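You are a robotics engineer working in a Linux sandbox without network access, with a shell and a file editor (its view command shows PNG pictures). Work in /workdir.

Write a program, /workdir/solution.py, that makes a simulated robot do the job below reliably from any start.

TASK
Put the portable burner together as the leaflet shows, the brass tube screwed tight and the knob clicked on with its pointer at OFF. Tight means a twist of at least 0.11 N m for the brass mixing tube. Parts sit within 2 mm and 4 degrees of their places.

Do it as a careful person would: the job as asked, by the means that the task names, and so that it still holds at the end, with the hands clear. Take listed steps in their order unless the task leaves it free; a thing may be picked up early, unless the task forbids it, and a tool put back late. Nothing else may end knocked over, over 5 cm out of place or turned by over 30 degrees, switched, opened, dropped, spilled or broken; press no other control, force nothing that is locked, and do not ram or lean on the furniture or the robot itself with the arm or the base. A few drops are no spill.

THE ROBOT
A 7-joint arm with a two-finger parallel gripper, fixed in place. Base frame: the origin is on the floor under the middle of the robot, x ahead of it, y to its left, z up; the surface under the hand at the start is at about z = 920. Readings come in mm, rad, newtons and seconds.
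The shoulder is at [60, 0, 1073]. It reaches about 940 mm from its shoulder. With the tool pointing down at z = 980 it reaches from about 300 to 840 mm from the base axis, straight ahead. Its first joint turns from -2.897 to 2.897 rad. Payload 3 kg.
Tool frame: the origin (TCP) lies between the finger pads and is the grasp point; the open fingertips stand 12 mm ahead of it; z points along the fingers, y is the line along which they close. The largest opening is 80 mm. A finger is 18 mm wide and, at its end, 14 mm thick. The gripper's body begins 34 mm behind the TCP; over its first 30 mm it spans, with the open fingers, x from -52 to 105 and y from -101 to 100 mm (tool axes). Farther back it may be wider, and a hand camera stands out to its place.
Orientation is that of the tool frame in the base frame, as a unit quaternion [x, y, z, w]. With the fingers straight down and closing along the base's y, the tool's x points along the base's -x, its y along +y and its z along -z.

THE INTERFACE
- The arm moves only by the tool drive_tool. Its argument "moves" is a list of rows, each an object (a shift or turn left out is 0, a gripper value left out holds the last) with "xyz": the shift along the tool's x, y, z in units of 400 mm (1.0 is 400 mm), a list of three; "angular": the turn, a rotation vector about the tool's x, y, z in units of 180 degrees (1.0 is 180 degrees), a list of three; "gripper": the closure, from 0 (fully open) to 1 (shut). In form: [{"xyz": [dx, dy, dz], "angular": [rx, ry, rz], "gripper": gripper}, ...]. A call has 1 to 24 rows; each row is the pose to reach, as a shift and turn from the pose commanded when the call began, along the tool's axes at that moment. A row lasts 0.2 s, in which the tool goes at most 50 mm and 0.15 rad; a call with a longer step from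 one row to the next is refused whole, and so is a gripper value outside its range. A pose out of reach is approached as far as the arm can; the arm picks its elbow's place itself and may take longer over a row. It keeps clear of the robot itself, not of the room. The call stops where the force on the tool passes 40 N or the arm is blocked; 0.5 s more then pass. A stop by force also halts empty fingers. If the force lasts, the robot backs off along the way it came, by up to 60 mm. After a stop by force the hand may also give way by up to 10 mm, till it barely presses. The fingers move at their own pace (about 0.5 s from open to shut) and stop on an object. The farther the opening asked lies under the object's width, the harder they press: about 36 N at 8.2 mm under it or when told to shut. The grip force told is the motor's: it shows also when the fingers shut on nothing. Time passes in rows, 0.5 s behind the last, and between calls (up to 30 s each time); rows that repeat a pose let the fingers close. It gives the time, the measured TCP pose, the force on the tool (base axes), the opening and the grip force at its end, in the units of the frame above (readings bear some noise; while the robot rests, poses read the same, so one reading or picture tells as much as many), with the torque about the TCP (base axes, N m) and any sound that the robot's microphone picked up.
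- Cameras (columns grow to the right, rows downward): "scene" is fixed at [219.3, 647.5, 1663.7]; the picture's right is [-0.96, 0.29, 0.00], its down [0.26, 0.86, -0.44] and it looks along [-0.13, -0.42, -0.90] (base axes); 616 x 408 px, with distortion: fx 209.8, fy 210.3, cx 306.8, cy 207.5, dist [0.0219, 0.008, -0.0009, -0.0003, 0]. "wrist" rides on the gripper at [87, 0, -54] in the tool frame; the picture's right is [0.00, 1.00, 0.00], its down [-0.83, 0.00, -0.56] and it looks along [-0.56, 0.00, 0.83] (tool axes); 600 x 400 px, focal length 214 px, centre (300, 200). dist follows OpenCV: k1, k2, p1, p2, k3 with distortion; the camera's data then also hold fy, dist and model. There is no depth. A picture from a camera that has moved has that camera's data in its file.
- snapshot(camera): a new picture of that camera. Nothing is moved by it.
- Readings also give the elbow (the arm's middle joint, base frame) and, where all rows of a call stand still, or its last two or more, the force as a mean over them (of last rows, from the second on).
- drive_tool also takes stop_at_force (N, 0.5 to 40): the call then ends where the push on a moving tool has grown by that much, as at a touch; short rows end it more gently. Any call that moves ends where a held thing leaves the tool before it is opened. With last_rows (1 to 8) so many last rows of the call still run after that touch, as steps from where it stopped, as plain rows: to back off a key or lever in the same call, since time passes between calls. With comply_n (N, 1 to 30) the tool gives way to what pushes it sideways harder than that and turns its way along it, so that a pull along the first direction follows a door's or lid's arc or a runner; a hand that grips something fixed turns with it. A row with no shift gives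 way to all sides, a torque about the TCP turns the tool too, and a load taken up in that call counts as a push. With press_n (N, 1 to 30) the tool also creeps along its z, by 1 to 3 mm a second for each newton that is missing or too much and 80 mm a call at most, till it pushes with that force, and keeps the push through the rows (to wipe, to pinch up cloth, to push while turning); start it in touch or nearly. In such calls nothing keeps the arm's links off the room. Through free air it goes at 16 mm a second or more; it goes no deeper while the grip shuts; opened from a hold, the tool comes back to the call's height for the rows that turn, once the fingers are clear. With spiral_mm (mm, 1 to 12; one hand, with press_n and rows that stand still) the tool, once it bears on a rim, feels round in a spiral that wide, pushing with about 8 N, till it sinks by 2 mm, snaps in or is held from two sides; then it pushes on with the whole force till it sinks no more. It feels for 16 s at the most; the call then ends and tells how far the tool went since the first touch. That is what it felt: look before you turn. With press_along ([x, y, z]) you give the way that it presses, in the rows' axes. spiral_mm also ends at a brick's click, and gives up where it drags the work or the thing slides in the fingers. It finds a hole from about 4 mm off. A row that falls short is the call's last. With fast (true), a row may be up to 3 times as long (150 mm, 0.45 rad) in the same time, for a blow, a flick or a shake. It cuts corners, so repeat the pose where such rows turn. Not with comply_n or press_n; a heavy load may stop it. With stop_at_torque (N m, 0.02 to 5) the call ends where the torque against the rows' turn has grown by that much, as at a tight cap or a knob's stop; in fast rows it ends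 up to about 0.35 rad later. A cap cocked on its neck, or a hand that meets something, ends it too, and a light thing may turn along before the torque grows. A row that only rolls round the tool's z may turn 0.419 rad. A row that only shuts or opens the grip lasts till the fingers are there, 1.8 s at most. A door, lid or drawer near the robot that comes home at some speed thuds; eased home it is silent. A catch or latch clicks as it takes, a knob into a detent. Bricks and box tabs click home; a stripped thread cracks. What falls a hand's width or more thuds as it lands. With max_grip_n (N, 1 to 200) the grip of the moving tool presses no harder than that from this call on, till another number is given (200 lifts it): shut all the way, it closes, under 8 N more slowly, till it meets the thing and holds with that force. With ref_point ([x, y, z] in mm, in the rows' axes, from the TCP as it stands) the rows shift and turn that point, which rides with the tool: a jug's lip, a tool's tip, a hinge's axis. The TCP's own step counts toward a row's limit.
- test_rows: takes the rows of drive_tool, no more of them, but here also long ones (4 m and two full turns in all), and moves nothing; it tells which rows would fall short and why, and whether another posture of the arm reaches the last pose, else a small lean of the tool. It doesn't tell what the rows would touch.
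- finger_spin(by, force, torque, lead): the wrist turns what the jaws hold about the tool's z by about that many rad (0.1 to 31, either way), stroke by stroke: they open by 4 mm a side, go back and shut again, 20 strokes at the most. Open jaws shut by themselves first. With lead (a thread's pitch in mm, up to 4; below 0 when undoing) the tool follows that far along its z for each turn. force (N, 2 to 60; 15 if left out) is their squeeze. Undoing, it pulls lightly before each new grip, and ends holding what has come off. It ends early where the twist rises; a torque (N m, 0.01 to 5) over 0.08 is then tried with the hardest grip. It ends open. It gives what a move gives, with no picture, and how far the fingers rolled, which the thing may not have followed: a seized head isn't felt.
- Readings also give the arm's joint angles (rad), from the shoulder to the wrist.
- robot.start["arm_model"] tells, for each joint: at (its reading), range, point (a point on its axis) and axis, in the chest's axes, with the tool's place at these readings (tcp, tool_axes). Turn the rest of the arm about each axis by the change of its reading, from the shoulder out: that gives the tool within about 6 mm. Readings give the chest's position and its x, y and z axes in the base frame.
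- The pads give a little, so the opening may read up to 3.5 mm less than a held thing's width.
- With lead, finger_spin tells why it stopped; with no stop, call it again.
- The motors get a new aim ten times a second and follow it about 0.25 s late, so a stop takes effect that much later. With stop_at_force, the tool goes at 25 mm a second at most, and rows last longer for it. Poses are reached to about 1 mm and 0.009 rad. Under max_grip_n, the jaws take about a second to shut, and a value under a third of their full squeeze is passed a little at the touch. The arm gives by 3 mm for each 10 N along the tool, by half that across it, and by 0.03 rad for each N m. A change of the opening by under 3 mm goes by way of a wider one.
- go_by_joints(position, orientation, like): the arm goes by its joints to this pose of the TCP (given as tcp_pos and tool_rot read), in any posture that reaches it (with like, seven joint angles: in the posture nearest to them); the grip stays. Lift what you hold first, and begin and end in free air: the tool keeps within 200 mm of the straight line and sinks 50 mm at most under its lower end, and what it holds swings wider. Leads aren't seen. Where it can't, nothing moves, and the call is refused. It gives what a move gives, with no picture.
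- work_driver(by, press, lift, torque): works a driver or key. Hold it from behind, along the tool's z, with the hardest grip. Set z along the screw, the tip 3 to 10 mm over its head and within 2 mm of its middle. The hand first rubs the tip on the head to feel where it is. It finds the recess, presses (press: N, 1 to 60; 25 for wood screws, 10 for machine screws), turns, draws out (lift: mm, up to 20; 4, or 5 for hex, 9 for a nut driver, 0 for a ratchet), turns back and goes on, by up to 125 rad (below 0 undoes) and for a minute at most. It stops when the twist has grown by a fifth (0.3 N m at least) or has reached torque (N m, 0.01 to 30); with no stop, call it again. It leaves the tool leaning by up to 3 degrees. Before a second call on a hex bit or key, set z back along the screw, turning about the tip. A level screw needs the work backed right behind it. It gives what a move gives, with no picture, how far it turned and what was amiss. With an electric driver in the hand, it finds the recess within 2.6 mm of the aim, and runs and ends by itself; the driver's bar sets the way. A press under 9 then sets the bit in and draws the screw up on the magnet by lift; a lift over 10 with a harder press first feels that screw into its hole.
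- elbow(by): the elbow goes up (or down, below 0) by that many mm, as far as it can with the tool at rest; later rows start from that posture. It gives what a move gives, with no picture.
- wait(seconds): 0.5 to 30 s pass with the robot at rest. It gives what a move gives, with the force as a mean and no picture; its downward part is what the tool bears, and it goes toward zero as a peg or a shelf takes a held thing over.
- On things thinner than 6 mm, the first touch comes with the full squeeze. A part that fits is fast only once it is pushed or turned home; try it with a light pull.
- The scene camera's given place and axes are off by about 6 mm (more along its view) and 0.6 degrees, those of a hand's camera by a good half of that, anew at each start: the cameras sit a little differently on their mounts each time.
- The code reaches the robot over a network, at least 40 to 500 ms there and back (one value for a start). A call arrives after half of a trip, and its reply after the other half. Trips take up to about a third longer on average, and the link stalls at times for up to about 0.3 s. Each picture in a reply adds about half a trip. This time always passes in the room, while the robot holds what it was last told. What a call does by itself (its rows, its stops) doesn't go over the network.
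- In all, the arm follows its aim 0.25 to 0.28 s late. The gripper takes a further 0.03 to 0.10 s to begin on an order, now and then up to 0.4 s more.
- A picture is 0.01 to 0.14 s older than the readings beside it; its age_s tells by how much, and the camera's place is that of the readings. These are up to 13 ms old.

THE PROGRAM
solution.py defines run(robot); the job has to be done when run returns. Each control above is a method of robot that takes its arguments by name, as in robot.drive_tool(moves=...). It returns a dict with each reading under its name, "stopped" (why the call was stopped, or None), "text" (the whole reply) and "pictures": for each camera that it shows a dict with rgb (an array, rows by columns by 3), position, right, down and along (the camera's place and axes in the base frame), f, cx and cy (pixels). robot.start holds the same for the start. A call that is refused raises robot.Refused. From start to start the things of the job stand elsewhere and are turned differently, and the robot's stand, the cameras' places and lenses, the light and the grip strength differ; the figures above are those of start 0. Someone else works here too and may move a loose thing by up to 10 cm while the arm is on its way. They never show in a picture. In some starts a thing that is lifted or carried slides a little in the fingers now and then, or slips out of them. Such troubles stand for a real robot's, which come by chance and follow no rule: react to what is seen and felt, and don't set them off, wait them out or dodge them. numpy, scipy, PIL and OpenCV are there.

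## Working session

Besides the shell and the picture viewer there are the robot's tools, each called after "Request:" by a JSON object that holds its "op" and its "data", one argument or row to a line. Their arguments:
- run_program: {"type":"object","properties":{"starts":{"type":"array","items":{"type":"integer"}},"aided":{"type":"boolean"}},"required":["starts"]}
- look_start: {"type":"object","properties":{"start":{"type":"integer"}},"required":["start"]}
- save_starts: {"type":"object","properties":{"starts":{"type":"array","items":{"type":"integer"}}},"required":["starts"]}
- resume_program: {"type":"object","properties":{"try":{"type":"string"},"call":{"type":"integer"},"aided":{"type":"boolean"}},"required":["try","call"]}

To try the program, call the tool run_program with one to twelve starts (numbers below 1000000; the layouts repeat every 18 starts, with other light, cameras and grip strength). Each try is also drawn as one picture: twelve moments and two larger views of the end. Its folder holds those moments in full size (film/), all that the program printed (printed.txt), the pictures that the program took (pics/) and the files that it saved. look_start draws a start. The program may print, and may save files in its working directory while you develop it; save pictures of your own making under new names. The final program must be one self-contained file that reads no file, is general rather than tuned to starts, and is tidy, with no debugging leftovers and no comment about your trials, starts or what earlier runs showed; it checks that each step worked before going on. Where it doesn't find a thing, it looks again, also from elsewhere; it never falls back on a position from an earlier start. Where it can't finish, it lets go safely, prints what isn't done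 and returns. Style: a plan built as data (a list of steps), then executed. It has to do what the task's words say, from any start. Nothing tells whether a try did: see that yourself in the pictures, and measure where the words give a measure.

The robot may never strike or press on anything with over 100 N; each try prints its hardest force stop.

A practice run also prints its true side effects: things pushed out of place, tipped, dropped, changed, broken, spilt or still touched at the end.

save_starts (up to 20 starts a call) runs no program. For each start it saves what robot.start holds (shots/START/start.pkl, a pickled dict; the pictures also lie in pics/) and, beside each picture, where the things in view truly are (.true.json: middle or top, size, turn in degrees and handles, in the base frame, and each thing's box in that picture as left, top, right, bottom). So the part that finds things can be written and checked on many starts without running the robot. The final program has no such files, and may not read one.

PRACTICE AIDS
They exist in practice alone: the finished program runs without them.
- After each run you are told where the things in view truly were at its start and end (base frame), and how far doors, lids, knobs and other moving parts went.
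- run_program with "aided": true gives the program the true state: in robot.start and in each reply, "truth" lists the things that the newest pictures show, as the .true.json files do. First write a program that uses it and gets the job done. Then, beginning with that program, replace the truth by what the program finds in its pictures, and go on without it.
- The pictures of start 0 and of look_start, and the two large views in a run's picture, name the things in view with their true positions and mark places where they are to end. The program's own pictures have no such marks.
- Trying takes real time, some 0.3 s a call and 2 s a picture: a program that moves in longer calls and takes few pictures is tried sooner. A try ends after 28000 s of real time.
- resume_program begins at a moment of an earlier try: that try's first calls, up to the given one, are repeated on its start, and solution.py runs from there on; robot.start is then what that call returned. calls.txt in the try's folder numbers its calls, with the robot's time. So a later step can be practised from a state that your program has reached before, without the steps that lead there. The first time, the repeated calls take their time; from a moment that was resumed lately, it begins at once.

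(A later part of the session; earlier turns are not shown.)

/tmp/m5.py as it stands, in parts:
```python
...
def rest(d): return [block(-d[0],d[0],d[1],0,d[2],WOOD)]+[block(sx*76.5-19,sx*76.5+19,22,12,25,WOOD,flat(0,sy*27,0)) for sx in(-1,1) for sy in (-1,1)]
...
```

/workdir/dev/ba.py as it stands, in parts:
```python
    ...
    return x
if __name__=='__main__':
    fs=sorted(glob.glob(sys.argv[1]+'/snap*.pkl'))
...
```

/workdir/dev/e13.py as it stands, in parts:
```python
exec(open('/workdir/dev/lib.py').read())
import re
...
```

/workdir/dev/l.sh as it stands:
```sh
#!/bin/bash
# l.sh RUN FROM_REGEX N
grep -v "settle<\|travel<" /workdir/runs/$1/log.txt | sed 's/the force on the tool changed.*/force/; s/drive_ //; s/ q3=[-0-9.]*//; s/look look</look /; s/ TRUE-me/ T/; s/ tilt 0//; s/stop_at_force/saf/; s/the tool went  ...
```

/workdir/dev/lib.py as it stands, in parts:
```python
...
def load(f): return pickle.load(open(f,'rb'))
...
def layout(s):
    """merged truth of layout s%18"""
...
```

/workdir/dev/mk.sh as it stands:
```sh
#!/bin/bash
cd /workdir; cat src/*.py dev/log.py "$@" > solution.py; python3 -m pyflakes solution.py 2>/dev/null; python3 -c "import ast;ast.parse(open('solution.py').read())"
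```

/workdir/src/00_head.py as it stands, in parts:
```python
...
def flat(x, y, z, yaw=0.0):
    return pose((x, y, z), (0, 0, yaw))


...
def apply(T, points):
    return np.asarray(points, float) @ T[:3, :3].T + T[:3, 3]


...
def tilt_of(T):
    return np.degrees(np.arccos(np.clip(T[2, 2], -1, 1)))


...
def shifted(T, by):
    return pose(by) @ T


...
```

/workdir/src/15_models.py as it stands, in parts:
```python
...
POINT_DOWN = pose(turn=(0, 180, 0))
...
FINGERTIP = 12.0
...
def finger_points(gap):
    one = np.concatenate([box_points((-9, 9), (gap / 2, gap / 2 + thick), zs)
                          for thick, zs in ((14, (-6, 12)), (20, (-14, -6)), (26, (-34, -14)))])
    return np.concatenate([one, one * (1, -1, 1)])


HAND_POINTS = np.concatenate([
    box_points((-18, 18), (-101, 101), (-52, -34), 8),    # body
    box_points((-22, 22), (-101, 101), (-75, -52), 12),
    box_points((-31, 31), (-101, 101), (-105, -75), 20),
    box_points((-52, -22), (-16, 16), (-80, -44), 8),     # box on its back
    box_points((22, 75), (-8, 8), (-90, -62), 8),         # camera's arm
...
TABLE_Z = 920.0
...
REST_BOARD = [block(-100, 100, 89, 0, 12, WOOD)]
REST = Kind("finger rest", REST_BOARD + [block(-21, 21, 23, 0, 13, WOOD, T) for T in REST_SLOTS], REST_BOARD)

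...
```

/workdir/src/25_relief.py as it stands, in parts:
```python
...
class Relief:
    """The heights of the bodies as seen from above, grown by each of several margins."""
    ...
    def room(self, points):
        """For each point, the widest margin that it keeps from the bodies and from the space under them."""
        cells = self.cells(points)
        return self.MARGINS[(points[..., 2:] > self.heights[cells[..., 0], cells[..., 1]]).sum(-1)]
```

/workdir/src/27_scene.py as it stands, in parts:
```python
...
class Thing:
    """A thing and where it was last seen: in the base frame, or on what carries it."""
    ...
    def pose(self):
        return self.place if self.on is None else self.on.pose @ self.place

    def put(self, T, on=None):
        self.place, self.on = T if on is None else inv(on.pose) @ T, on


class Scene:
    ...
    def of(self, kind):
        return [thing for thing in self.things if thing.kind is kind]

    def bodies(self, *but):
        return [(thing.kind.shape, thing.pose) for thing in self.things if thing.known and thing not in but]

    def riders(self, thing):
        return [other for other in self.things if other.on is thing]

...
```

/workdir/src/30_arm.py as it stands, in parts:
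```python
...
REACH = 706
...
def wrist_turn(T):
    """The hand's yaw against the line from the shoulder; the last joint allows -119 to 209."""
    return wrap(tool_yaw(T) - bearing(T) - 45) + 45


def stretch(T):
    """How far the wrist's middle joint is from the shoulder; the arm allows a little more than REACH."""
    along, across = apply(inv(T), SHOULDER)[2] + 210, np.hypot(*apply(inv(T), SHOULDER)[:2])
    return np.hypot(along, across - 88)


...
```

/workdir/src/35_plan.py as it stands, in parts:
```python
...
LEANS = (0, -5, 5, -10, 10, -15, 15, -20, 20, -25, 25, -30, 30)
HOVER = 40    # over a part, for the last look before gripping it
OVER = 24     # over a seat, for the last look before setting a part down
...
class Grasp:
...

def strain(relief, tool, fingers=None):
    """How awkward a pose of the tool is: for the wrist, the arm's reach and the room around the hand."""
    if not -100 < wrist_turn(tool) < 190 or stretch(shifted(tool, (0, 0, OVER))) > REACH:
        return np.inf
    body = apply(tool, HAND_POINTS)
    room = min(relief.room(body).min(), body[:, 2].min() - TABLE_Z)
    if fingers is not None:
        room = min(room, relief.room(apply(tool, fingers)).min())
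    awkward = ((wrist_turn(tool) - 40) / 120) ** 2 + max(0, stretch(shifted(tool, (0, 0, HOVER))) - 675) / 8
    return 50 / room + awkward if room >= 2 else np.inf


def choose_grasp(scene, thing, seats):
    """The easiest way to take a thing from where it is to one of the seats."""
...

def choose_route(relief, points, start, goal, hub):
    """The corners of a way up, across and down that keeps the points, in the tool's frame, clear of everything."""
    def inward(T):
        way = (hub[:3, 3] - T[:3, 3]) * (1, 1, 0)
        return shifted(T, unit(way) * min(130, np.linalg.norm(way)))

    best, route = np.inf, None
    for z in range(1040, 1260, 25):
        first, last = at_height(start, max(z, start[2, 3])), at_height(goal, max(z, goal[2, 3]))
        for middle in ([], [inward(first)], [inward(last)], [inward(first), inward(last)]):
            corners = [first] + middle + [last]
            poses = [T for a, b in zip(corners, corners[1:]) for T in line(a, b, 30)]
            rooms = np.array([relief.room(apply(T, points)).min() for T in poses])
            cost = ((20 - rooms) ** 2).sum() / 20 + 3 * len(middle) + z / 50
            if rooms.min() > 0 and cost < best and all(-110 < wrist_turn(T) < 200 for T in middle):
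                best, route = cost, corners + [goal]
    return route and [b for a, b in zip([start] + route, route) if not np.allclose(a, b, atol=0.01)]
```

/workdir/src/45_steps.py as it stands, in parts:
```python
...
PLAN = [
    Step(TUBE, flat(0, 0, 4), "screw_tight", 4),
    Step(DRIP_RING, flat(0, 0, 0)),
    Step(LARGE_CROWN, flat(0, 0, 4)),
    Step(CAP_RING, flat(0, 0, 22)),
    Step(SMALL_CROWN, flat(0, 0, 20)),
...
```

```bash
cd /workdir && cat > dev/t_plan.py <<'E'
exec(open('/workdir/dev/lib.py').read())
def scene(s):
    S=Scene(); L=layout(s)
    for t,(n,p) in zip(S.things,load(f'/workdir/dev/scene{s}.pkl')): t.place=p
    S.rest.place=L['finger rest']
    return S
def job(s):
    S=scene(s); out=[]; done=[]
    for st in PLAN:
        kind=st.part; seat=Thing(kind,st.seat,S.case)
        g=min([choose_grasp(S,t,[seat]) for t in S.of(kind) if t not in done],key=lambda g:g.cost)
        if g.thing is None:
            t=[t for t in S.of(kind) if t not in done][0]
            out.append("NONE"); done.append(t); t.put(seat.pose,S.case); continue
        t=g.thing; P=g.seat.pose@g.grip; r=Relief(S.bodies(t))
        out.append(f"{g.cost:2.0f}/{180-tilt_of(g.tool):.0f}/{r.room(apply(P,finger_points(kind.width+kind.release))).min()}")
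        done.append(t); t.put(g.seat.pose,S.case)
    return f"{s%18:2d} "+' '.join(f'{o:8s}' for o in out)
if __name__=='__main__':
  from multiprocessing import Pool
  with Pool(2) as p:
    for r in p.imap(job,[int(a) for a in sys.argv[1:]] or range(18,36)): print(r,flush=True)
E
time python3 dev/t_plan.py
```

```text
 0 12/0/2   10/0/4   25/0/0   18/25/2  12/0/2    8/0/6    8/0/20   7/0/20   9/0/20   8/10/20  8/5/12 
 1 13/10/2  10/0/4   12/0/2   14/15/2  18/0/2    8/0/6    8/0/20   7/0/20   8/0/20   6/0/20   8/5/12 
 2 14/10/2  10/0/4   25/0/0   21/30/2  12/0/2    8/0/6    8/0/20   7/0/20   9/0/20   7/0/20  10/5/12 
 3 12/0/2   10/0/4   25/0/0   18/25/2  12/0/2    9/5/6    8/0/20   8/0/20   7/0/20   9/5/20  16/25/12
 4 12/0/2   10/0/4   25/0/0   19/25/2  16/5/2   13/5/4    8/0/20   7/0/20   8/0/20   6/0/20  32/5/4  
 5 13/5/2   10/0/4   25/0/0   16/20/2  12/0/2    8/0/6    8/0/20   8/0/20   8/5/20  14/15/20 18/5/12 
 6 13/10/2  10/0/4   25/0/0   16/20/2  13/5/2   10/0/4    8/0/20   7/0/20   8/0/20   6/0/20   9/10/12
 7 24/25/2  10/0/4   25/0/0   18/25/2  14/10/2  10/0/6    8/0/20   7/0/20   8/0/20   6/0/20  10/5/12 
 8 14/10/2  10/0/4   25/0/0   13/10/2  16/0/2    9/0/6    8/0/20   7/0/20   8/0/20   6/0/20   8/5/12 
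 9 13/10/2  10/0/4   25/0/0   19/25/2  12/0/2   33/0/4    8/0/20   7/0/20   8/0/20   6/0/20   8/5/12 
10 12/0/2   10/0/4   25/0/0   16/20/2  12/0/2   10/0/4    8/0/20   7/0/20   8/0/20   7/5/20  10/10/12
11 13/10/2  10/0/4   25/0/0   18/25/2  12/0/2   12/15/6   8/0/20   7/0/20   8/0/20   6/0/20   8/5/12 
12 16/0/2   10/0/4   25/0/0   18/25/2  12/0/2    8/0/6    8/0/20   8/0/20   7/0/20  10/10/20  9/0/12 
13 12/0/2   10/0/4   25/0/0   19/25/2  13/0/2   10/0/4    8/0/20   7/0/20   8/0/20   6/0/20   8/5/12 
14 14/10/2  10/0/4   25/0/0   19/25/2  12/0/2   13/10/6   8/0/20   7/0/20   8/0/20   6/0/20   8/5/12 
15 13/10/2  10/0/4   12/0/2   18/25/2  14/15/2  12/10/4   8/0/20   7/0/20   8/0/20   6/0/20   9/5/12 
16 12/0/2   10/0/4   25/0/0   19/25/2  12/0/2   13/15/4   8/0/20   7/0/20   8/0/20   6/0/20   7/5/12 
17 14/0/2   10/0/4   25/0/0   21/30/2  12/0/2   12/10/4   8/0/20   7/0/20   8/0/20   6/0/20  34/5/4  
real	6m10.817s
user	11m19.569s
sys	0m33.769s
```

```bash
cd /workdir && python3 - <<'E'
s=open('src/35_plan.py').read()
a=s.index('def strain('); b=s.index('def choose_route')
s=s[:a]+'''def strain(relief, tool):
    """How awkward a pose of the tool is: for the wrist, the arm's reach and the room around the hand."""
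    if not -100 < wrist_turn(tool) < 190 or stretch(shifted(tool, (0, 0, OVER))) > REACH:
        return np.inf
    body = apply(tool, HAND_POINTS)
    room = min(relief.room(body).min(), body[:, 2].min() - TABLE_Z)
    awkward = ((wrist_turn(tool) - 40) / 120) ** 2 + max(0, stretch(shifted(tool, (0, 0, HOVER))) - 675) / 8
    return 50 / room + awkward if room >= 2 else np.inf


def choose_grasp(scene, thing, seats):
    """The easiest way to take a thing from where it is to one of the seats."""
    kind, best = thing.kind, Grasp()
    relief, unbuilt = Relief(scene.bodies(thing)), Relief(scene.bodies(thing, *scene.riders(scene.case)))
    opened, parted = finger_points(kind.opening), finger_points(kind.width + kind.release)

    def cost_at(place, tool, fingers):
        room = (unbuilt if place.on is scene.case else relief).room(apply(tool, fingers)).min()
        return strain(relief, tool) + 30 / room if room else np.inf

    turns = [flat(0, 0, 0, turn) for turn in kind.turns]
    ends = [Thing(kind, seat.place @ turn, seat.on) for seat in seats for turn in turns]
    for lean in LEANS:
        tip = np.add(kind.spot, (0, 0, 9 * abs(np.sin(np.radians(lean)))))
        for yaw in kind.yaws:
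            if lean ** 2 / 100 + LEAST_COST > best.cost:
                return best
            grip = flat(*tip, yaw) @ pose(turn=(0, lean, 0)) @ POINT_DOWN @ pose((0, 0, -FINGERTIP))
            picking = [cost_at(thing, thing.pose @ turn @ grip, opened) for turn in turns]
            if min(picking) < best.cost:
                placing = [cost_at(end, end.pose @ grip, parted) for end in ends]
                cost = min(picking) + min(placing) + lean ** 2 / 100
                if cost < best.cost:
                    best = Grasp(cost, thing, grip, turns[np.argmin(picking)], ends[np.argmin(placing)])
    return best


'''+s[b:]
s=s.replace('HOVER = 40 ','LEAST_COST = 8    # of a grasp with all the room it could have\nHOVER = 40 ')
open('src/35_plan.py','w').write(s)
E
time python3 dev/t_plan.py
```

```text
 0 22/0/2   15/0/4   14/0/0    9/0/0    8/0/2    8/0/4   10/0/20   9/0/20  10/0/20  10/10/20 10/5/12 
 1 23/10/2  15/0/4   14/0/0    9/0/0   15/0/2    8/0/4   10/0/20   9/0/20  10/0/20   9/0/20  10/5/12 
 2 24/10/2  15/0/4   14/0/0    9/0/0    8/0/2    8/0/4   10/0/20   9/0/20  10/0/20   9/0/20  12/5/12 
 3 22/0/2   15/0/4   14/0/0    9/0/0    8/0/2    9/5/4    9/0/20  10/0/20   9/0/20  11/5/20  18/25/12
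 4 22/0/2   15/0/4   14/0/0   13/15/0  13/5/2   15/5/4    9/0/20   9/0/20  10/0/20   8/0/20  34/5/4  
 5 22/5/2   15/0/4   14/0/0    9/0/0    8/0/2    8/0/4    9/0/20  10/0/20  10/5/20  16/15/20 16/5/12 
 6 23/10/2  15/0/4   14/0/0   12/15/0  10/5/2    9/0/4    9/0/20   9/0/20  10/0/20   8/0/20  11/10/12
 7 36/25/2  15/0/4   14/0/0    9/0/0   11/10/2  10/0/4   10/0/20   9/0/20  10/0/20   8/0/20  12/5/12 
 8 24/10/2  15/0/4   14/0/0    9/0/0   13/15/2   9/0/4   10/0/20   9/0/20  10/0/20   9/0/20  10/5/12 
 9 23/10/2  15/0/4   14/0/0    9/0/0    8/0/2   32/0/4    9/0/20   9/0/20  10/0/20   8/0/20  10/5/12 
10 22/0/2   15/0/4   14/0/0    9/0/0    8/0/2    9/0/4    9/0/20   9/0/20  10/0/20   9/5/20  12/10/12
11 23/10/2  15/0/4   14/0/0    9/0/0    8/0/2   11/10/4   9/0/20   9/0/20  10/0/20   8/0/20  10/5/12 
12 26/0/2   15/0/4   14/0/0    9/0/0    8/0/2    8/0/4   10/0/20   9/0/20  10/0/20  12/10/20 11/0/12 
13 22/0/2   15/0/4   14/0/0    9/0/0    9/0/2    9/0/2   10/0/20   9/0/20  10/0/20   8/0/20  10/5/12 
14 24/10/2  15/0/4   14/0/0    9/0/0    8/0/2   12/5/4    9/0/20   9/0/20  10/0/20   8/0/20  10/5/12 
15 23/10/2  15/0/4   14/0/0    9/0/0   10/15/2  12/10/4  10/0/20   9/0/20  10/0/20   9/0/20  11/5/12 
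16 22/0/2   15/0/4   14/0/0    9/0/0    8/0/2   12/15/4  10/0/20   9/0/20  10/0/20   8/0/20  10/5/12 
17 23/10/2  15/0/4   14/0/0    9/0/0    8/0/2   11/10/2  10/0/20   9/0/20  10/0/20   9/0/20  35/5/4  
real	6m27.875s
user	11m36.732s
sys	0m50.642s
```

```bash
cd /workdir && dev/mk.sh
```

```text
(no output)
```

Request:
{"op": "run_program", "data": {
  "starts": [36,39,40,41,43,44,45,48,49,50,51,53],
  "aided": true
}}

```text
start 36: the program ran to its end; ended at 892 s after 425 calls; force stops 0; side effects: none; picture: runs/018_start36/film.png
truly, at the start (base frame, mm): portable burner case middle [542.0, -50.0, 957.0], turned -83.0 degrees; drip ring middle [543.0, 207.0, 928.0], turned -84.0 degrees; large burner crown middle [496.0, 376.0, 932.0], turned 84.0 degrees; cap ring middle [495.0, 557.0, 927.0], turned 71.0 degrees; small burner crown middle [437.0, -436.0, 934.0], turned 0.0 degrees; small burner cap middle [457.0, -278.0, 927.0], turned -173.0 degrees; wok support finger middle [641.0, -287.0, 974.0], turned 91.0 degrees; wok support finger middle [695.0, -286.0, 974.0], turned 91.0 degrees; wok support finger middle [643.0, -398.0, 974.0], turned -89.0 degrees; wok support finger middle [697.0, -397.0, 974.0], turned -89.0 degrees; brass mixing tube middle [566.0, -389.0, 934.0], turned -72.0 degrees; gas knob middle [505.0, -366.0, 931.0], turned -157.0 degrees; finger rest middle [669.0, -342.0, 932.0], turned -89.0 degrees
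truly, at the end (base frame, mm): portable burner case middle [540.0, -48.0, 957.0], turned -83.0 degrees; drip ring middle [559.0, -47.0, 986.0], turned -117.0 degrees; large burner crown middle [560.0, -47.0, 994.0], turned 39.0 degrees; cap ring middle [560.0, -46.0, 1007.0], turned 10.0 degrees; small burner crown middle [559.0, -47.0, 1012.0], turned 112.0 degrees; small burner cap middle [560.0, -47.0, 1028.0], turned -178.0 degrees; wok support finger middle [510.0, -108.0, 1020.0], turned -128.0 degrees; wok support finger middle [497.0, 3.0, 1020.0], turned 142.0 degrees; wok support finger middle [621.0, -96.0, 1020.0], turned -38.0 degrees; wok support finger middle [609.0, 16.0, 1020.0], turned 52.0 degrees; gas knob middle [442.0, -60.0, 991.0], turned -85.0 degrees
wok support finger: it doesn't go into its place
wok support finger: it doesn't go into its place
The burner is put together.

start 39: the program ran to its end; ended at 471 s after 173 calls; force stops 0; side effects: none; picture: runs/018_start39/film.png
truly, at the start (base frame, mm): portable burner case middle [410.0, 350.0, 957.0], turned -49.0 degrees; drip ring middle [214.0, 479.0, 928.0], turned 51.0 degrees; large burner crown middle [72.0, 569.0, 932.0], turned -38.0 degrees; cap ring middle [2.0, 699.0, 927.0], turned 157.0 degrees; small burner crown middle [633.0, 164.0, 934.0], turned -116.0 degrees; small burner cap middle [458.0, 147.0, 927.0], turned 19.0 degrees; wok support finger middle [671.0, 300.0, 974.0], turned 123.0 degrees; wok support finger middle [716.0, 330.0, 974.0], turned 123.0 degrees; wok support finger middle [731.0, 207.0, 974.0], turned -57.0 degrees; wok support finger middle [777.0, 237.0, 974.0], turned -57.0 degrees; brass mixing tube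 middle [554.0, 152.0, 934.0], turned -2.0 degrees; gas knob middle [734.0, 93.0, 931.0], turned -79.0 degrees; finger rest middle [724.0, 269.0, 932.0], turned -57.0 degrees
truly, at the end (base frame, mm): portable burner case middle [408.0, 350.0, 957.0], turned -49.0 degrees; drip ring middle [422.0, 362.0, 986.0], turned 41.0 degrees; large burner crown middle [423.0, 362.0, 994.0], turned -81.0 degrees; cap ring middle [424.0, 363.0, 1007.0], turned 107.0 degrees; small burner crown middle [422.0, 361.0, 1012.0], turned -85.0 degrees; small burner cap middle [458.0, 147.0, 927.0], turned 19.0 degrees; wok support finger middle [671.0, 300.0, 974.0], turned 123.0 degrees; wok support finger middle [716.0, 330.0, 974.0], turned 123.0 degrees; wok support finger middle [731.0, 207.0, 974.0], turned -57.0 degrees; wok support finger middle [777.0, 237.0, 974.0], turned -57.0 degrees; gas knob middle [734.0, 93.0, 931.0], turned -79.0 degrees; finger rest middle [724.0, 269.0, 932.0], turned -57.0 degrees
small burner cap: it is not where it was
small burner cap: it is not where it was
small burner cap: it is not where it was
small burner cap: it is not where it was
small burner cap: it is not where it was
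Stopped: too many attempts. Not fitted: small burner cap, wok support finger, wok support finger, wok support finger, wok support finger, gas knob

start 40: the program ran to its end; ended at 646 s after 308 calls; force stops 0; side effects: none; picture: runs/018_start40/film.png
truly, at the start (base frame, mm): portable burner case middle [446.0, 456.0, 957.0], turned -45.0 degrees; drip ring middle [294.0, 618.0, 928.0], turned -38.0 degrees; large burner crown middle [110.0, 667.0, 932.0], turned -37.0 degrees; cap ring middle [91.0, 833.0, 927.0], turned -143.0 degrees; small burner crown middle [650.0, 512.0, 934.0], turned -151.0 degrees; small burner cap middle [739.0, 149.0, 927.0], turned -156.0 degrees; wok support finger middle [623.0, 349.0, 974.0], turned 116.0 degrees; wok support finger middle [672.0, 373.0, 974.0], turned 116.0 degrees; wok support finger middle [673.0, 249.0, 974.0], turned -64.0 degrees; wok support finger middle [721.0, 274.0, 974.0], turned -64.0 degrees; brass mixing tube middle [524.0, 249.0, 934.0], turned -156.0 degrees; gas knob middle [676.0, 118.0, 931.0], turned 138.0 degrees; finger rest middle [672.0, 311.0, 932.0], turned -64.0 degrees
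truly, at the end (base frame, mm): portable burner case middle [445.0, 455.0, 957.0], turned -45.0 degrees; drip ring middle [459.0, 469.0, 986.0], turned -42.0 degrees; large burner crown middle [458.0, 469.0, 994.0], turned -75.0 degrees; cap ring middle [457.0, 469.0, 1007.0], turned -179.0 degrees; small burner crown middle [459.0, 470.0, 1012.0], turned 79.0 degrees; small burner cap middle [459.0, 470.0, 1028.0], turned -34.0 degrees; wok support finger middle [538.0, 468.0, 1020.0], turned 0.0 degrees; wok support finger middle [459.0, 549.0, 1020.0], turned 90.0 degrees; wok support finger middle [380.0, 469.0, 1020.0], turned -180.0 degrees; wok support finger middle [459.0, 389.0, 1020.0], turned -90.0 degrees; gas knob middle [375.0, 385.0, 991.0], turned -45.0 degrees; finger rest middle [672.0, 311.0, 932.0], turned -63.0 degrees
The burner is put together.

start 41: the program ran to its end; ended at 274 s after 79 calls; force stops 0; side effects: none; picture: runs/018_start41/film.png
truly, at the start (base frame, mm): portable burner case middle [601.0, 0.0, 957.0], turned -90.0 degrees; drip ring middle [547.0, 224.0, 928.0], turned -98.0 degrees; large burner crown middle [560.0, 399.0, 932.0], turned -76.0 degrees; cap ring middle [619.0, 545.0, 927.0], turned 145.0 degrees; small burner crown middle [609.0, -344.0, 934.0], turned -76.0 degrees; small burner cap middle [595.0, -208.0, 927.0], turned -105.0 degrees; wok support finger middle [732.0, -211.0, 974.0], turned 83.0 degrees; wok support finger middle [785.0, -217.0, 974.0], turned 83.0 degrees; wok support finger middle [719.0, -321.0, 974.0], turned -97.0 degrees; wok support finger middle [773.0, -327.0, 974.0], turned -97.0 degrees; brass mixing tube middle [483.0, -180.0, 934.0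], turned -135.0 degrees; gas knob middle [662.0, -281.0, 931.0], turned 3.0 degrees
truly, at the end (base frame, mm): portable burner case middle [601.0, 0.0, 957.0], turned -90.0 degrees; drip ring middle [620.0, 0.0, 986.0], turned -109.0 degrees; large burner crown middle [593.0, 188.0, 932.0], turned -93.0 degrees; cap ring middle [619.0, 545.0, 927.0], turned 145.0 degrees; small burner crown middle [609.0, -344.0, 934.0], turned -76.0 degrees; small burner cap middle [595.0, -208.0, 927.0], turned -105.0 degrees; wok support finger middle [732.0, -211.0, 974.0], turned 83.0 degrees; wok support finger middle [785.0, -217.0, 974.0], turned 83.0 degrees; wok support finger middle [719.0, -321.0, 974.0], turned -97.0 degrees; wok support finger middle [773.0, -327.0, 974.0], turned -97.0 degrees; brass mixing tube middle [620.0, 0.0, 996.0], turned -127.0 degrees; gas knob middle [662.0, -281.0, 931.0], turned 3.0 degrees; finger rest middle [752.0, -269.0, 932.0], turned -97.0 degrees
large burner crown: stopped in row 12: the held thing left the tool; the commanded pose is now the measured one
Stopped: the large burner crown is not to be seen. Not fitted: large burner crown, cap ring, small burner crown, small burner cap, wok support finger, wok support finger, wok support finger, wok support finger, gas knob

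start 43: the program ran to its end; ended at 797 s after 328 calls; force stops 0; side effects: none; picture: runs/018_start43/film.png
truly, at the start (base frame, mm): portable burner case middle [520.0, -4.0, 957.0], turned -88.0 degrees; drip ring middle [457.0, 233.0, 928.0], turned -14.0 degrees; large burner crown middle [400.0, 410.0, 932.0], turned -12.0 degrees; cap ring middle [478.0, 558.0, 927.0], turned -150.0 degrees; small burner crown middle [698.0, -82.0, 934.0], turned 155.0 degrees; small burner cap middle [704.0, -298.0, 927.0], turned -62.0 degrees; wok support finger middle [517.0, -203.0, 974.0], turned 102.0 degrees; wok support finger middle [570.0, -192.0, 974.0], turned 102.0 degrees; wok support finger middle [541.0, -312.0, 974.0], turned -78.0 degrees; wok support finger middle [593.0, -300.0, 974.0], turned -78.0 degrees; brass mixing tube middle [461.0, -187.0, 934.0], turned -100.0 degrees; gas knob middle [448.0, -277.0, 931.0], turned 123.0 degrees; finger rest middle [555.0, -252.0, 932.0], turned -78.0 degrees
truly, at the end (base frame, mm): portable burner case middle [520.0, -3.0, 957.0], turned -88.0 degrees; drip ring middle [538.0, -3.0, 986.0], turned -58.0 degrees; large burner crown middle [538.0, -3.0, 994.0], turned -64.0 degrees; cap ring middle [538.0, -2.0, 1007.0], turned 156.0 degrees; small burner crown middle [538.0, -3.0, 1012.0], turned -178.0 degrees; small burner cap middle [538.0, -3.0, 1028.0], turned 8.0 degrees; wok support finger middle [593.0, 56.0, 1020.0], turned 47.0 degrees; wok support finger middle [596.0, -57.0, 1020.0], turned -43.0 degrees; wok support finger middle [481.0, 52.0, 1020.0], turned 137.0 degrees; wok support finger middle [485.0, -60.0, 1020.0], turned -133.0 degrees; gas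 knob middle [421.0, -6.0, 991.0], turned -89.0 degrees; finger rest middle [555.0, -252.0, 932.0], turned -78.0 degrees
The burner is put together.

start 44: the program ran to its end; ended at 612 s after 285 calls; force stops 0; side effects: none; picture: runs/018_start44/film.png
truly, at the start (base frame, mm): portable burner case middle [574.0, 56.0, 957.0], turned -94.0 degrees; drip ring middle [495.0, 278.0, 928.0], turned -90.0 degrees; large burner crown middle [551.0, 438.0, 932.0], turned 10.0 degrees; cap ring middle [465.0, 570.0, 927.0], turned 92.0 degrees; small burner crown middle [692.0, -121.0, 934.0], turned 99.0 degrees; small burner cap middle [472.0, -338.0, 927.0], turned 88.0 degrees; wok support finger middle [575.0, -169.0, 974.0], turned 92.0 degrees; wok support finger middle [629.0, -167.0, 974.0], turned 92.0 degrees; wok support finger middle [579.0, -280.0, 974.0], turned -88.0 degrees; wok support finger middle [633.0, -278.0, 974.0], turned -88.0 degrees; brass mixing tube middle [514.0, -168.0, 934.0], turned -115.0 degrees; gas knob middle [425.0, -242.0, 931.0], turned -79.0 degrees; finger rest middle [604.0, -224.0, 932.0], turned -88.0 degrees
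truly, at the end (base frame, mm): portable burner case middle [573.0, 56.0, 957.0], turned -94.0 degrees; drip ring middle [593.0, 55.0, 986.0], turned -112.0 degrees; large burner crown middle [592.0, 54.0, 994.0], turned -26.0 degrees; cap ring middle [593.0, 54.0, 1007.0], turned 42.0 degrees; small burner crown middle [592.0, 55.0, 1012.0], turned 163.0 degrees; small burner cap middle [593.0, 56.0, 1028.0], turned -117.0 degrees; wok support finger middle [652.0, 108.0, 1020.0], turned 41.0 degrees; wok support finger middle [645.0, -5.0, 1020.0], turned -49.0 degrees; wok support finger middle [539.0, 115.0, 1020.0], turned 131.0 degrees; wok support finger middle [533.0, 3.0, 1020.0], turned -139.0 degrees; gas knob middle [475.0, 63.0, 991.0], turned -94.0 degrees; finger rest middle [604.0, -224.0, 932.0], turned -88.0 degrees
The burner is put together.

start 45: the program ran to its end; ended at 708 s after 315 calls; force stops 0; side effects: none; picture: runs/018_start45/film.png
truly, at the start (base frame, mm): portable burner case middle [585.0, 1.0, 957.0], turned -93.0 degrees; drip ring middle [536.0, 263.0, 928.0], turned -87.0 degrees; large burner crown middle [564.0, 418.0, 932.0], turned -98.0 degrees; cap ring middle [527.0, 623.0, 927.0], turned -16.0 degrees; small burner crown middle [480.0, -229.0, 934.0], turned 70.0 degrees; small burner cap middle [768.0, -288.0, 927.0], turned -9.0 degrees; wok support finger middle [653.0, -200.0, 974.0], turned 90.0 degrees; wok support finger middle [707.0, -200.0, 974.0], turned 90.0 degrees; wok support finger middle [653.0, -310.0, 974.0], turned -90.0 degrees; wok support finger middle [707.0, -310.0, 974.0], turned -90.0 degrees; brass mixing tube middle [530.0, -177.0, 934.0], turned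 157.0 degrees; gas knob middle [597.0, -243.0, 931.0], turned -69.0 degrees
truly, at the end (base frame, mm): portable burner case middle [584.0, 1.0, 957.0], turned -93.0 degrees; drip ring middle [603.0, 0.0, 986.0], turned -111.0 degrees; large burner crown middle [602.0, 0.0, 994.0], turned -139.0 degrees; cap ring middle [604.0, 0.0, 1007.0], turned -70.0 degrees; small burner crown middle [603.0, 0.0, 1012.0], turned 86.0 degrees; small burner cap middle [604.0, 1.0, 1028.0], turned 51.0 degrees; wok support finger middle [663.0, 54.0, 1020.0], turned 42.0 degrees; wok support finger middle [656.0, -60.0, 1020.0], turned -48.0 degrees; wok support finger middle [550.0, 59.0, 1020.0], turned 132.0 degrees; wok support finger middle [544.0, -53.0, 1020.0], turned -138.0 degrees; gas knob middle [485.0, 6.0, 991.0], turned -94.0 degrees; finger rest middle [680.0, -255.0, 932.0], turned -90.0 degrees
cap ring: it is not where it was
The burner is put together.

start 48: the program ran to its end; ended at 630 s after 282 calls; force stops 0; side effects: none; picture: runs/018_start48/film.png
truly, at the start (base frame, mm): portable burner case middle [441.0, 377.0, 957.0], turned -45.0 degrees; drip ring middle [221.0, 473.0, 928.0], turned -46.0 degrees; large burner crown middle [117.0, 592.0, 932.0], turned 20.0 degrees; cap ring middle [18.0, 717.0, 927.0], turned -15.0 degrees; small burner crown middle [614.0, 35.0, 934.0], turned -89.0 degrees; small burner cap middle [698.0, 143.0, 927.0], turned 137.0 degrees; wok support finger middle [670.0, 286.0, 974.0], turned 137.0 degrees; wok support finger middle [707.0, 325.0, 974.0], turned 137.0 degrees; wok support finger middle [751.0, 210.0, 974.0], turned -43.0 degrees; wok support finger middle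 [788.0, 249.0, 974.0], turned -43.0 degrees; brass mixing tube middle [572.0, 245.0, 934.0], turned -91.0 degrees; gas knob middle [650.0, 89.0, 931.0], turned 57.0 degrees
truly, at the end (base frame, mm): portable burner case middle [441.0, 377.0, 957.0], turned -45.0 degrees; drip ring middle [454.0, 390.0, 986.0], turned -64.0 degrees; large burner crown middle [454.0, 389.0, 994.0], turned -20.0 degrees; cap ring middle [453.0, 390.0, 1007.0], turned -61.0 degrees; small burner crown middle [454.0, 389.0, 1012.0], turned -94.0 degrees; small burner cap middle [454.0, 389.0, 1028.0], turned 167.0 degrees; wok support finger middle [454.0, 310.0, 1020.0], turned -90.0 degrees; wok support finger middle [374.0, 390.0, 1020.0], turned 180.0 degrees; wok support finger middle [534.0, 390.0, 1020.0], turned 0.0 degrees; wok support finger middle [454.0, 469.0, 1020.0], turned 90.0 degrees; gas knob middle [371.0, 307.0, 992.0], turned -47.0 degrees
The burner is put together.

start 49: the program ran to its end; ended at 796 s after 339 calls; force stops 0; side effects: none; picture: runs/018_start49/film.png
truly, at the start (base frame, mm): portable burner case middle [587.0, -11.0, 957.0], turned -94.0 degrees; drip ring middle [482.0, 244.0, 928.0], turned -1.0 degrees; large burner crown middle [501.0, 409.0, 932.0], turned -124.0 degrees; cap ring middle [478.0, 618.0, 927.0], turned -96.0 degrees; small burner crown middle [702.0, -264.0, 934.0], turned 26.0 degrees; small burner cap middle [687.0, -404.0, 927.0], turned -33.0 degrees; wok support finger middle [541.0, -209.0, 974.0], turned 94.0 degrees; wok support finger middle [594.0, -205.0, 974.0], turned 94.0 degrees; wok support finger middle [549.0, -319.0, 974.0], turned -86.0 degrees; wok support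 finger middle [603.0, -315.0, 974.0], turned -86.0 degrees; brass mixing tube middle [429.0, -180.0, 934.0], turned -112.0 degrees; gas knob middle [461.0, -333.0, 931.0], turned -126.0 degrees
truly, at the end (base frame, mm): portable burner case middle [587.0, -11.0, 957.0], turned -94.0 degrees; drip ring middle [606.0, -13.0, 986.0], turned -23.0 degrees; large burner crown middle [606.0, -12.0, 994.0], turned -168.0 degrees; cap ring middle [606.0, -11.0, 1007.0], turned -150.0 degrees; small burner crown middle [606.0, -12.0, 1012.0], turned -89.0 degrees; small burner cap middle [606.0, -12.0, 1028.0], turned 82.0 degrees; wok support finger middle [667.0, 40.0, 1020.0], turned 41.0 degrees; wok support finger middle [659.0, -72.0, 1020.0], turned -49.0 degrees; wok support finger middle [553.0, 48.0, 1020.0], turned 131.0 degrees; wok support finger middle [546.0, -63.0, 1020.0], turned -139.0 degrees; gas knob middle [488.0, -4.0, 991.0], turned -95.0 degrees; finger rest middle [571.0, -260.0, 932.0], turned -85.0 degrees
wok support finger: it doesn't go into its place
The burner is put together.

start 50: the program ran to its end; ended at 396 s after 125 calls; force stops 0; side effects: none; picture: runs/018_start50/film.png
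truly, at the start (base frame, mm): portable burner case middle [451.0, 0.0, 957.0], turned -90.0 degrees; drip ring middle [365.0, 244.0, 928.0], turned -9.0 degrees; large burner crown middle [386.0, 429.0, 932.0], turned -105.0 degrees; cap ring middle [432.0, 593.0, 927.0], turned 5.0 degrees; small burner crown middle [337.0, -256.0, 934.0], turned 168.0 degrees; small burner cap middle [442.0, -173.0, 927.0], turned 110.0 degrees; wok support finger middle [538.0, -244.0, 974.0], turned 116.0 degrees; wok support finger middle [586.0, -220.0, 974.0], turned 116.0 degrees; wok support finger middle [587.0, -343.0, 974.0], turned -64.0 degrees; wok support finger middle [636.0, -319.0, 974.0], turned -64.0 degrees; brass mixing tube middle [366.0, -162.0, 934.0], turned -13.0 degrees; gas knob middle [407.0, -330.0, 931.0], turned -84.0 degrees; left pan support middle [783.0, 300.0, 951.0], turned -90.0 degrees
truly, at the end (base frame, mm): portable burner case middle [450.0, 1.0, 957.0], turned -90.0 degrees; drip ring middle [470.0, 1.0, 986.0], turned -36.0 degrees; large burner crown middle [470.0, -1.0, 994.0], turned -159.0 degrees; cap ring middle [448.0, 439.0, 927.0], turned -8.0 degrees; small burner crown middle [337.0, -256.0, 934.0], turned 168.0 degrees; small burner cap middle [442.0, -173.0, 927.0], turned 110.0 degrees; wok support finger middle [538.0, -244.0, 974.0], turned 116.0 degrees; wok support finger middle [586.0, -220.0, 974.0], turned 116.0 degrees; wok support finger middle [587.0, -343.0, 974.0], turned -64.0 degrees; wok support finger middle [636.0, -319.0, 974.0], turned -64.0 degrees; brass mixing tube middle [469.0, 1.0, 996.0], turned -41.0 degrees; gas knob middle [407.0, -330.0, 931.0], turned -84.0 degrees; left pan support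 middle [783.0, 300.0, 951.0], turned -90.0 degrees
cap ring: stopped in row 1: the held thing left the tool; the commanded pose is now the measured one
cap ring: stopped in row 11: the held thing left the tool; the commanded pose is now the measured one
Stopped: the cap ring is not to be seen. Not fitted: cap ring, small burner crown, small burner cap, wok support finger, wok support finger, wok support finger, wok support finger, gas knob

start 51: the program ran to its end; ended at 844 s after 424 calls; force stops 0; side effects: none; picture: runs/018_start51/film.png
truly, at the start (base frame, mm): portable burner case middle [400.0, 411.0, 957.0], turned -47.0 degrees; drip ring middle [209.0, 551.0, 928.0], turned -53.0 degrees; large burner crown middle [99.0, 660.0, 932.0], turned -48.0 degrees; cap ring middle [9.0, 772.0, 927.0], turned -94.0 degrees; small burner crown middle [717.0, 470.0, 934.0], turned -23.0 degrees; small burner cap middle [536.0, 267.0, 927.0], turned -58.0 degrees; wok support finger middle [618.0, 289.0, 974.0], turned 143.0 degrees; wok support finger middle [650.0, 332.0, 974.0], turned 143.0 degrees; wok support finger middle [707.0, 223.0, 974.0], turned -37.0 degrees; wok support finger middle [740.0, 266.0, 974.0], turned -37.0 degrees; brass mixing tube middle [452.0, 243.0, 934.0], turned -43.0 degrees; gas knob middle [613.0, 200.0, 931.0], turned 42.0 degrees; finger rest middle [679.0, 278.0, 932.0], turned -37.0 degrees
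truly, at the end (base frame, mm): portable burner case middle [400.0, 411.0, 957.0], turned -47.0 degrees; drip ring middle [413.0, 424.0, 986.0], turned -66.0 degrees; large burner crown middle [413.0, 423.0, 994.0], turned -83.0 degrees; cap ring middle [413.0, 423.0, 1007.0], turned -121.0 degrees; small burner crown middle [414.0, 423.0, 1012.0], turned 39.0 degrees; small burner cap middle [414.0, 424.0, 1028.0], turned -126.0 degrees; wok support finger middle [410.0, 344.0, 1020.0], turned -92.0 degrees; wok support finger middle [334.0, 427.0, 1020.0], turned 178.0 degrees; wok support finger middle [494.0, 420.0, 1020.0], turned -2.0 degrees; wok support finger middle [417.0, 503.0, 1020.0], turned 88.0 degrees; gas knob middle [327.0, 343.0, 991.0], turned -46.0 degrees
cap ring: stopped in row 15: the held thing left the tool; the commanded pose is now the measured one
small burner crown: stopped in row 10: the held thing left the tool; the commanded pose is now the measured one
small burner cap: it is not where it was
small burner cap: it is not where it was
small burner cap: it is not where it was
small burner cap: it is not where it was
The burner is put together.

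start 53: the program ran to its end; ended at 682 s after 320 calls; force stops 0; side effects: none; picture: runs/018_start53/film.png
truly, at the start (base frame, mm): portable burner case middle [492.0, -103.0, 957.0], turned -86.0 degrees; drip ring middle [451.0, 137.0, 928.0], turned -87.0 degrees; large burner crown middle [467.0, 314.0, 932.0], turned -124.0 degrees; cap ring middle [408.0, 467.0, 927.0], turned -67.0 degrees; small burner crown middle [403.0, -352.0, 934.0], turned 47.0 degrees; small burner cap middle [731.0, -449.0, 927.0], turned -138.0 degrees; wok support finger middle [541.0, -332.0, 974.0], turned 95.0 degrees; wok support finger middle [595.0, -328.0, 974.0], turned 95.0 degrees; wok support finger middle [551.0, -443.0, 974.0], turned -85.0 degrees; wok support finger middle [605.0, -438.0, 974.0], turned -85.0 degrees; brass mixing tube middle [392.0, -287.0, 934.0], turned 62.0 degrees; gas knob middle [474.0, -480.0, 931.0], turned -83.0 degrees; finger rest middle [573.0, -385.0, 932.0], turned -85.0 degrees
truly, at the end (base frame, mm): portable burner case middle [492.0, -103.0, 957.0], turned -86.0 degrees; drip ring middle [511.0, -101.0, 986.0], turned -120.0 degrees; large burner crown middle [511.0, -101.0, 994.0], turned -174.0 degrees; cap ring middle [511.0, -102.0, 1007.0], turned -133.0 degrees; small burner crown middle [511.0, -101.0, 1012.0], turned 80.0 degrees; small burner cap middle [511.0, -101.0, 1028.0], turned -73.0 degrees; wok support finger middle [459.0, -161.0, 1020.0], turned -131.0 degrees; wok support finger middle [452.0, -49.0, 1020.0], turned 139.0 degrees; wok support finger middle [571.0, -154.0, 1020.0], turned -41.0 degrees; wok support finger middle [564.0, -42.0, 1020.0], turned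 49.0 degrees; gas knob middle [393.0, -109.0, 991.0], turned -88.0 degrees; finger rest middle [573.0, -385.0, 932.0], turned -85.0 degrees
The burner is put together.
```

```bash
cd /workdir; for s in 41 50 51; do echo "--- $s"; grep -B3 -A12 "held thing left" runs/018_start$s/log.txt | sed 's/the force on the tool changed.*/force/; s/drive_ //; s/ q3=[-0-9.]*//; s/ TRUE-me/ T/; s/; the commanded.*//' | tr -s ' ' | cut -c1-170 | grep -v "judge\|^--"; done
```

```text
--- 41
 68 238.7 open_to<pick_up n1 p=[522.8 405.6 946.7] F=[-0.1 0.6 -0.2] gap=20.2 
 69 240.6 pick_up<fit_part n6 p=[522.5 405. 966.8] F=[ 0.2 -0.5 -1.7] gap=20.2 
 70 243.9 travel<bring_over n6 p=[ 521.4 404.9 1065.1] F=[ 0.3 0.3 -1.3] gap=20.2 
 71 246.9 travel<bring_over n13 p=[ 587.8 53.6 1063.7] F=[-0.3 -1.3 -1.6] gap=0.0 heard: thud | stopped in row 12: the held thing left the tool
SETBACK ('stopped in row 12: the held thing left the tool
 72 look look<recover
 MOVED large burner crown [560.0, 399.0, 932.0] -> [593.0, 188.0, 932.0] yaw -76.0 -93.0 tilt 0
 73 250.0 recover<carry_out n7 {'stop_at_force': 10} p=[ 587.5 56.6 1104.3] F=[ 0.1 -0.1 -0.3] gap=0.0 
 74 254.2 travel<looks_at n9 p=[ 577.4 17.5 1190. ] F=[-0.6 -0.1 0.4] gap=0.0 
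 75 look look<looks_at
 search large burner crown False
 76 261.5 travel<looks_at n12 p=[ 576.8 17.9 1190.1] F=[ 0.3 0. -0.1] gap=0.0 
 77 look look<looks_at
 search large burner crown False
 78 273.2 travel<looks_at n20 p=[ 577.5 17.8 1189.9] F=[ 0.5 0.1 -0.5] gap=0.0 
 79 look look<looks_at
 search large burner crown False
--- 50
 99 325.6 open_to<pick_up n1 p=[394.3 585.9 939. ] F=[-0.2 -0.6 1.1] gap=21.3 
100 327.7 pick_up<fit_part n6 p=[394. 586.5 958.6] F=[ 0.1 0.2 -2.3] gap=21.3 
101 331.0 travel<bring_over n5 p=[ 395.4 586.6 1039.5] F=[ 0.2 0.8 -0.1] gap=0.0 
102 332.0 travel<bring_over n17 p=[ 395.6 586.5 1039.5] F=[-0.1 0.4 0.2] gap=0.0 stopped in row 1: the held thing left the tool
SETBACK ('stopped in row 1: the held thing left the tool
103 look look<recover
104 335.3 recover<carry_out n7 {'stop_at_force': 10} p=[ 395.1 586.1 1079.5] F=[-0.1 -0.5 -0.5] gap=0.0 
105 339.5 travel<looks_at n9 p=[ 423.5 514.4 1189.7] F=[ 0.5 -1.2 0.9] gap=0.0 
106 look look<looks_at
 search cap ring True [431.8 592.2] T [0.2 0.8 0. ] yaw 5 tilt 0
107 349.2 travel<approach n9 p=[ 394.4 584.7 1109.7] F=[0.8 0.9 0. ] gap=35.9 
108 look look<approach
 grasp cost 9.0 lean 0 wrist 40
109 352.2 pick_up<fit_part n7 p=[394. 584.6 978.9] F=[-1.5 0.4 0.4] gap=35.9 
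110 look look<pick_up
114 359.8 open_to<pick_up n1 p=[393.7 586.8 938.6] F=[-0.2 0.7 0.3] gap=20.9 
115 361.9 pick_up<fit_part n6 p=[393.8 586.8 958.2] F=[ 0.6 -0.2 -2.4] gap=20.9 
116 365.1 travel<bring_over n5 p=[ 393.6 587.3 1041.4] F=[ 0. 0. -2.4] gap=20.9 
117 368.0 travel<bring_over n17 p=[ 421.7 273.4 1046.2] F=[ 0. 1. -0.2] gap=0.0 heard: thud | stopped in row 11: the held thing left the tool
SETBACK ('stopped in row 11: the held thing left the tool
118 look look<recover
 MOVED cap ring [432.0, 593.0, 927.0] -> [448.0, 439.0, 927.0] yaw 5.0 -8.0 tilt 0
119 371.3 recover<carry_out n7 {'stop_at_force': 10} p=[ 420.6 274.6 1086.5] F=[ 0.8 -0.4 0.6] gap=0.0 
120 375.1 travel<looks_at n8 p=[ 444.2 222.3 1189.2] F=[1.5 0.1 0.3] gap=0.0 
121 look look<looks_at
 search cap ring False
122 383.2 travel<looks_at n12 p=[ 442.6 222.2 1189.8] F=[0.5 0.6 0.2] gap=0.0 
123 look look<looks_at
 search cap ring False
124 395.8 travel<looks_at n20 p=[ 442.9 222.8 1190.9] F=[0. 0. 0.2] gap=0.0 
125 look look<looks_at
 search cap ring False
--- 51
108 280.7 open_to<pick_up n1 p=[-17.9 743.5 938.8] F=[ 0. 0.4 -0.1] gap=21.1 
109 282.4 pick_up<fit_part n6 p=[-17.9 744. 958.3] F=[-0.2 0.1 -2.4] gap=21.1 
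110 285.6 travel<bring_over n5 p=[ -17.4 743.2 1041.3] F=[-0.8 -0.3 -3. ] gap=21.1 
111 289.2 travel<bring_over n16 p=[ 355.5 436.7 1053. ] F=[ 0.9 -1. -0.3] gap=0.0 heard: thud | stopped in row 15: the held thing left the tool
SETBACK ('stopped in row 15: the held thing left the tool
112 look look<recover
 MOVED cap ring [9.0, 772.0, 927.0] -> [267.0, 549.0, 927.0] yaw -94.0 -122.0 tilt 0
113 291.8 recover<carry_out n7 {'stop_at_force': 10} p=[ 354.2 437.1 1093.4] F=[0.5 0.4 0.2] gap=0.0 
114 296.2 travel<looks_at n9 p=[ 368.4 406.3 1191. ] F=[-0.2 -0.1 0.6] gap=0.0 
115 look look<looks_at
 search cap ring True [266. 548.3] T [1. 0.7 0. ] yaw -122 tilt 0
116 306.4 travel<approach n9 p=[ 230.2 549.3 1109.1] F=[0.5 0.1 0.5] gap=36.0 
117 look look<approach
 grasp cost 9.9 lean 5 wrist 17
118 308.8 pick_up<fit_part n7 p=[228.7 550.2 979.7] F=[ 0. 0.7 -1.1] gap=36.0 
119 look look<pick_up
152 358.0 open_to<pick_up n1 p=[713.3 468.4 953.9] F=[0.4 0.7 1.1] gap=33.5 
153 359.8 pick_up<fit_part n6 p=[714.2 466.8 973.2] F=[ 0.3 0.2 -1.6] gap=33.5 
154 362.8 travel<bring_over n6 p=[ 712.3 466.6 1089.5] F=[-0.4 0.6 -1.3] gap=33.5 
155 365.3 travel<bring_over n11 p=[ 449.7 424.7 1092.2] F=[-0.7 0.2 1.7] gap=0.0 stopped in row 10: the held thing left the tool
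SETBACK ('stopped in row 10: the held thing left the tool
156 look look<recover
 MOVED small burner crown [717.0, 470.0, 934.0] -> [560.0, 460.0, 934.0] yaw -23.0 -7.0 tilt 0
157 367.9 recover<carry_out n7 {'stop_at_force': 10} p=[ 452. 423.5 1129.6] F=[-0.2 -0.2 0.4] gap=0.0 
158 372.4 travel<looks_at n9 p=[ 416.8 404.9 1189.5] F=[-0.1 0.1 0.8] gap=0.0 
159 look look<looks_at
 search small burner crown True [559.6 458.3] T [0.4 1.7 0. ] yaw -7 tilt 0
160 380.4 travel<approach n8 p=[ 562.6 461.3 1111.3] F=[0.5 0.7 0.9] gap=48.5 
161 look look<approach
```

```bash
cd /workdir && dev/l.sh 018_start39 '===== small burner cap' 24 170; echo; dev/l.sh 018_start51 '===== small burner cap' 60 170 | grep "small burner cap\|grasp\|SETB"; echo; dev/l.sh 018_start45 '===== cap ring' 24 170
```

```text
===== small burner cap
146 look approach
 judge case [422.1 363. ] moved 0.8 sure 1.0 T [1. 0.2 0. ] yaw -0
 judge small burner cap [458.7 146.8] moved 0.4 sure 0.75 T [-0.7 0.2 0. ] yaw 68
 grasp cost 8.3 lean 5 wrist 76
147 416.1 pick_up<fit_part n7 p=[458.5 146.7 978.5] F=[-0.2 0.1 -0.3] gap=51.1 
148 look pick_up
 judge small burner cap [458.1 146.7] moved 0.9 sure 0.44 T [-0.1 0.3 0. ] yaw 68
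SETBACK ('it is not where it was',)
149 419.6 recover<carry_out n7 {'saf': 10} p=[ 460. 146.2 1018.8] F=[ 0.2 -0.3 0.5] gap=51.1 
152 look approach
 judge case [422.1 362.8] moved 0.6 sure 1.0 T [1. 0.4 0. ] yaw -0
 judge small burner cap [458.6 146.6] moved 0.5 sure 0.74 T [-0.6 0.4 0. ] yaw 68
 grasp cost 8.3 lean 5 wrist 76
153 429.1 pick_up<fit_part n7 p=[459.4 145.7 978. ] F=[ 0.1 -0.2 -1. ] gap=51.1 
154 look pick_up
 judge small burner cap [458.2 146.7] moved 0.9 sure 0.41 T [-0.2 0.3 0. ] yaw 68
SETBACK ('it is not where it was',)
155 432.5 recover<carry_out n7 {'saf': 10} p=[ 460.4 145.6 1018.7] F=[ 0.2 -0.1 0.1] gap=51.1 
158 look approach
 judge case [422.3 362.7] moved 0.5 sure 1.0 T [0.8 0.5 0. ] yaw -0
 judge small burner cap [458.7 146.8] moved 0.4 sure 0.75 T [-0.7 0.2 0. ] yaw 68
 grasp cost 8.3 lean 5 wrist 76
159 442.0 pick_up<fit_part n7 p=[459.9 144.4 978.4] F=[0.4 0.3 0. ] gap=51.1 

===== small burner cap
 judge small burner cap [536.1 266.3] moved 0.2 sure 0.75 T [-0.1 0.7 0. ] yaw -11
 grasp cost 11.5 lean 5 wrist 129
 judge small burner cap [536. 266.8] moved 0.3 sure 0.44 T [-0. 0.2 0. ] yaw -11
SETBACK ('it is not where it was',)
 judge small burner cap [535.9 266.3] moved 0.2 sure 0.77 T [0.1 0.7 0. ] yaw -11
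 grasp cost 11.5 lean 5 wrist 129
 judge small burner cap [536.2 266.8] moved 0.4 sure 0.44 T [-0.2 0.2 0. ] yaw -11
SETBACK ('it is not where it was',)
 judge small burner cap [535.7 266.6] moved 0.4 sure 0.77 T [0.3 0.4 0. ] yaw -11
 grasp cost 11.5 lean 5 wrist 129
 judge small burner cap [535.8 266.9] moved 0.5 sure 0.41 T [0.2 0.1 0. ] yaw -11
SETBACK ('it is not where it was',)
 judge small burner cap [536. 266.7] moved 0.2 sure 0.82 T [-0. 0.3 0. ] yaw -11
 grasp cost 11.5 lean 5 wrist 129
 judge small burner cap [536.1 266.9] moved 0.4 sure 0.39 T [-0.1 0.1 0. ] yaw -11
SETBACK ('it is not where it was',)
 judge small burner cap [536.1 266.3] moved 0.2 sure 0.78 T [-0.1 0.7 0. ] yaw -11
 grasp cost 11.5 lean 5 wrist 129
 judge small burner cap [536.4 266.7] moved 0.5 sure 0.47 T [-0.4 0.3 0. ] yaw -11

===== cap ring
 88 look approach
 judge cap ring [527.1 622.7] moved 0.3 sure 0.83 T [-0.1 0.3 0. ] yaw 77
 grasp cost 9.0 lean 0 wrist 42
 89 287.8 pick_up<fit_part n7 p=[491.8 616.7 980.8] F=[ 0.4 -0.1 0.1] gap=35.5 
 90 look pick_up
 MOVED cap ring [527.0, 623.0, 927.0] -> [498.0, 562.0, 927.0] yaw -16.0 -16.0
 judge cap ring [525.7 622.7] moved 1.4 sure 0.27 T [-27.7 -60.7 0. ] yaw 77
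SETBACK ('it is not where it was',)
 91 291.4 recover<carry_out n7 {'saf': 10} p=[ 490.6 617.5 1021.8] F=[ 0.4 -0.3 -0.6] gap=35.5 
 94 look approach
 judge cap ring [524.8 622.7] moved 2.4 sure 0.29 T [-26.8 -60.7 0. ] yaw 77
 96 look looks_at
 search cap ring True [498.1 561.3] T [-0.1 0.7 0. ] yaw 77
 98 look approach
 judge cap ring [498.3 561.4] moved 0.2 sure 0.86 T [-0.3 0.6 0. ] yaw 77
 grasp cost 9.0 lean 0 wrist 42
 99 316.0 pick_up<fit_part n7 p=[537.8 563.5 980.1] F=[ 0.7 -0.2 -0.4] gap=35.5 
100 look pick_up
 judge cap ring [498.2 561.2] moved 0.2 sure 0.76 T [-0.2 0.8 0. ] yaw 77
101 318.9 pick_up<fit_part n5 p=[536.6 562.5 958.7] F=[-0.1 -0.3 0.2] gap=35.5 
102 321.1 pick_up<fit_part n7 {'saf': 6} p=[535.4 562.8 939.1] F=[-0.8 0.1 -0.1] gap=35.5 
105 324.7 open_to<pick_up n1 p=[536.6 562.4 939. ] F=[-0.9 0.1 -0.8] gap=21.3 
106 326.7 pick_up<fit_part n6 p=[536.9 561.3 958.7] F=[ 0.5 -0.7 -3.7] gap=21.3 
```

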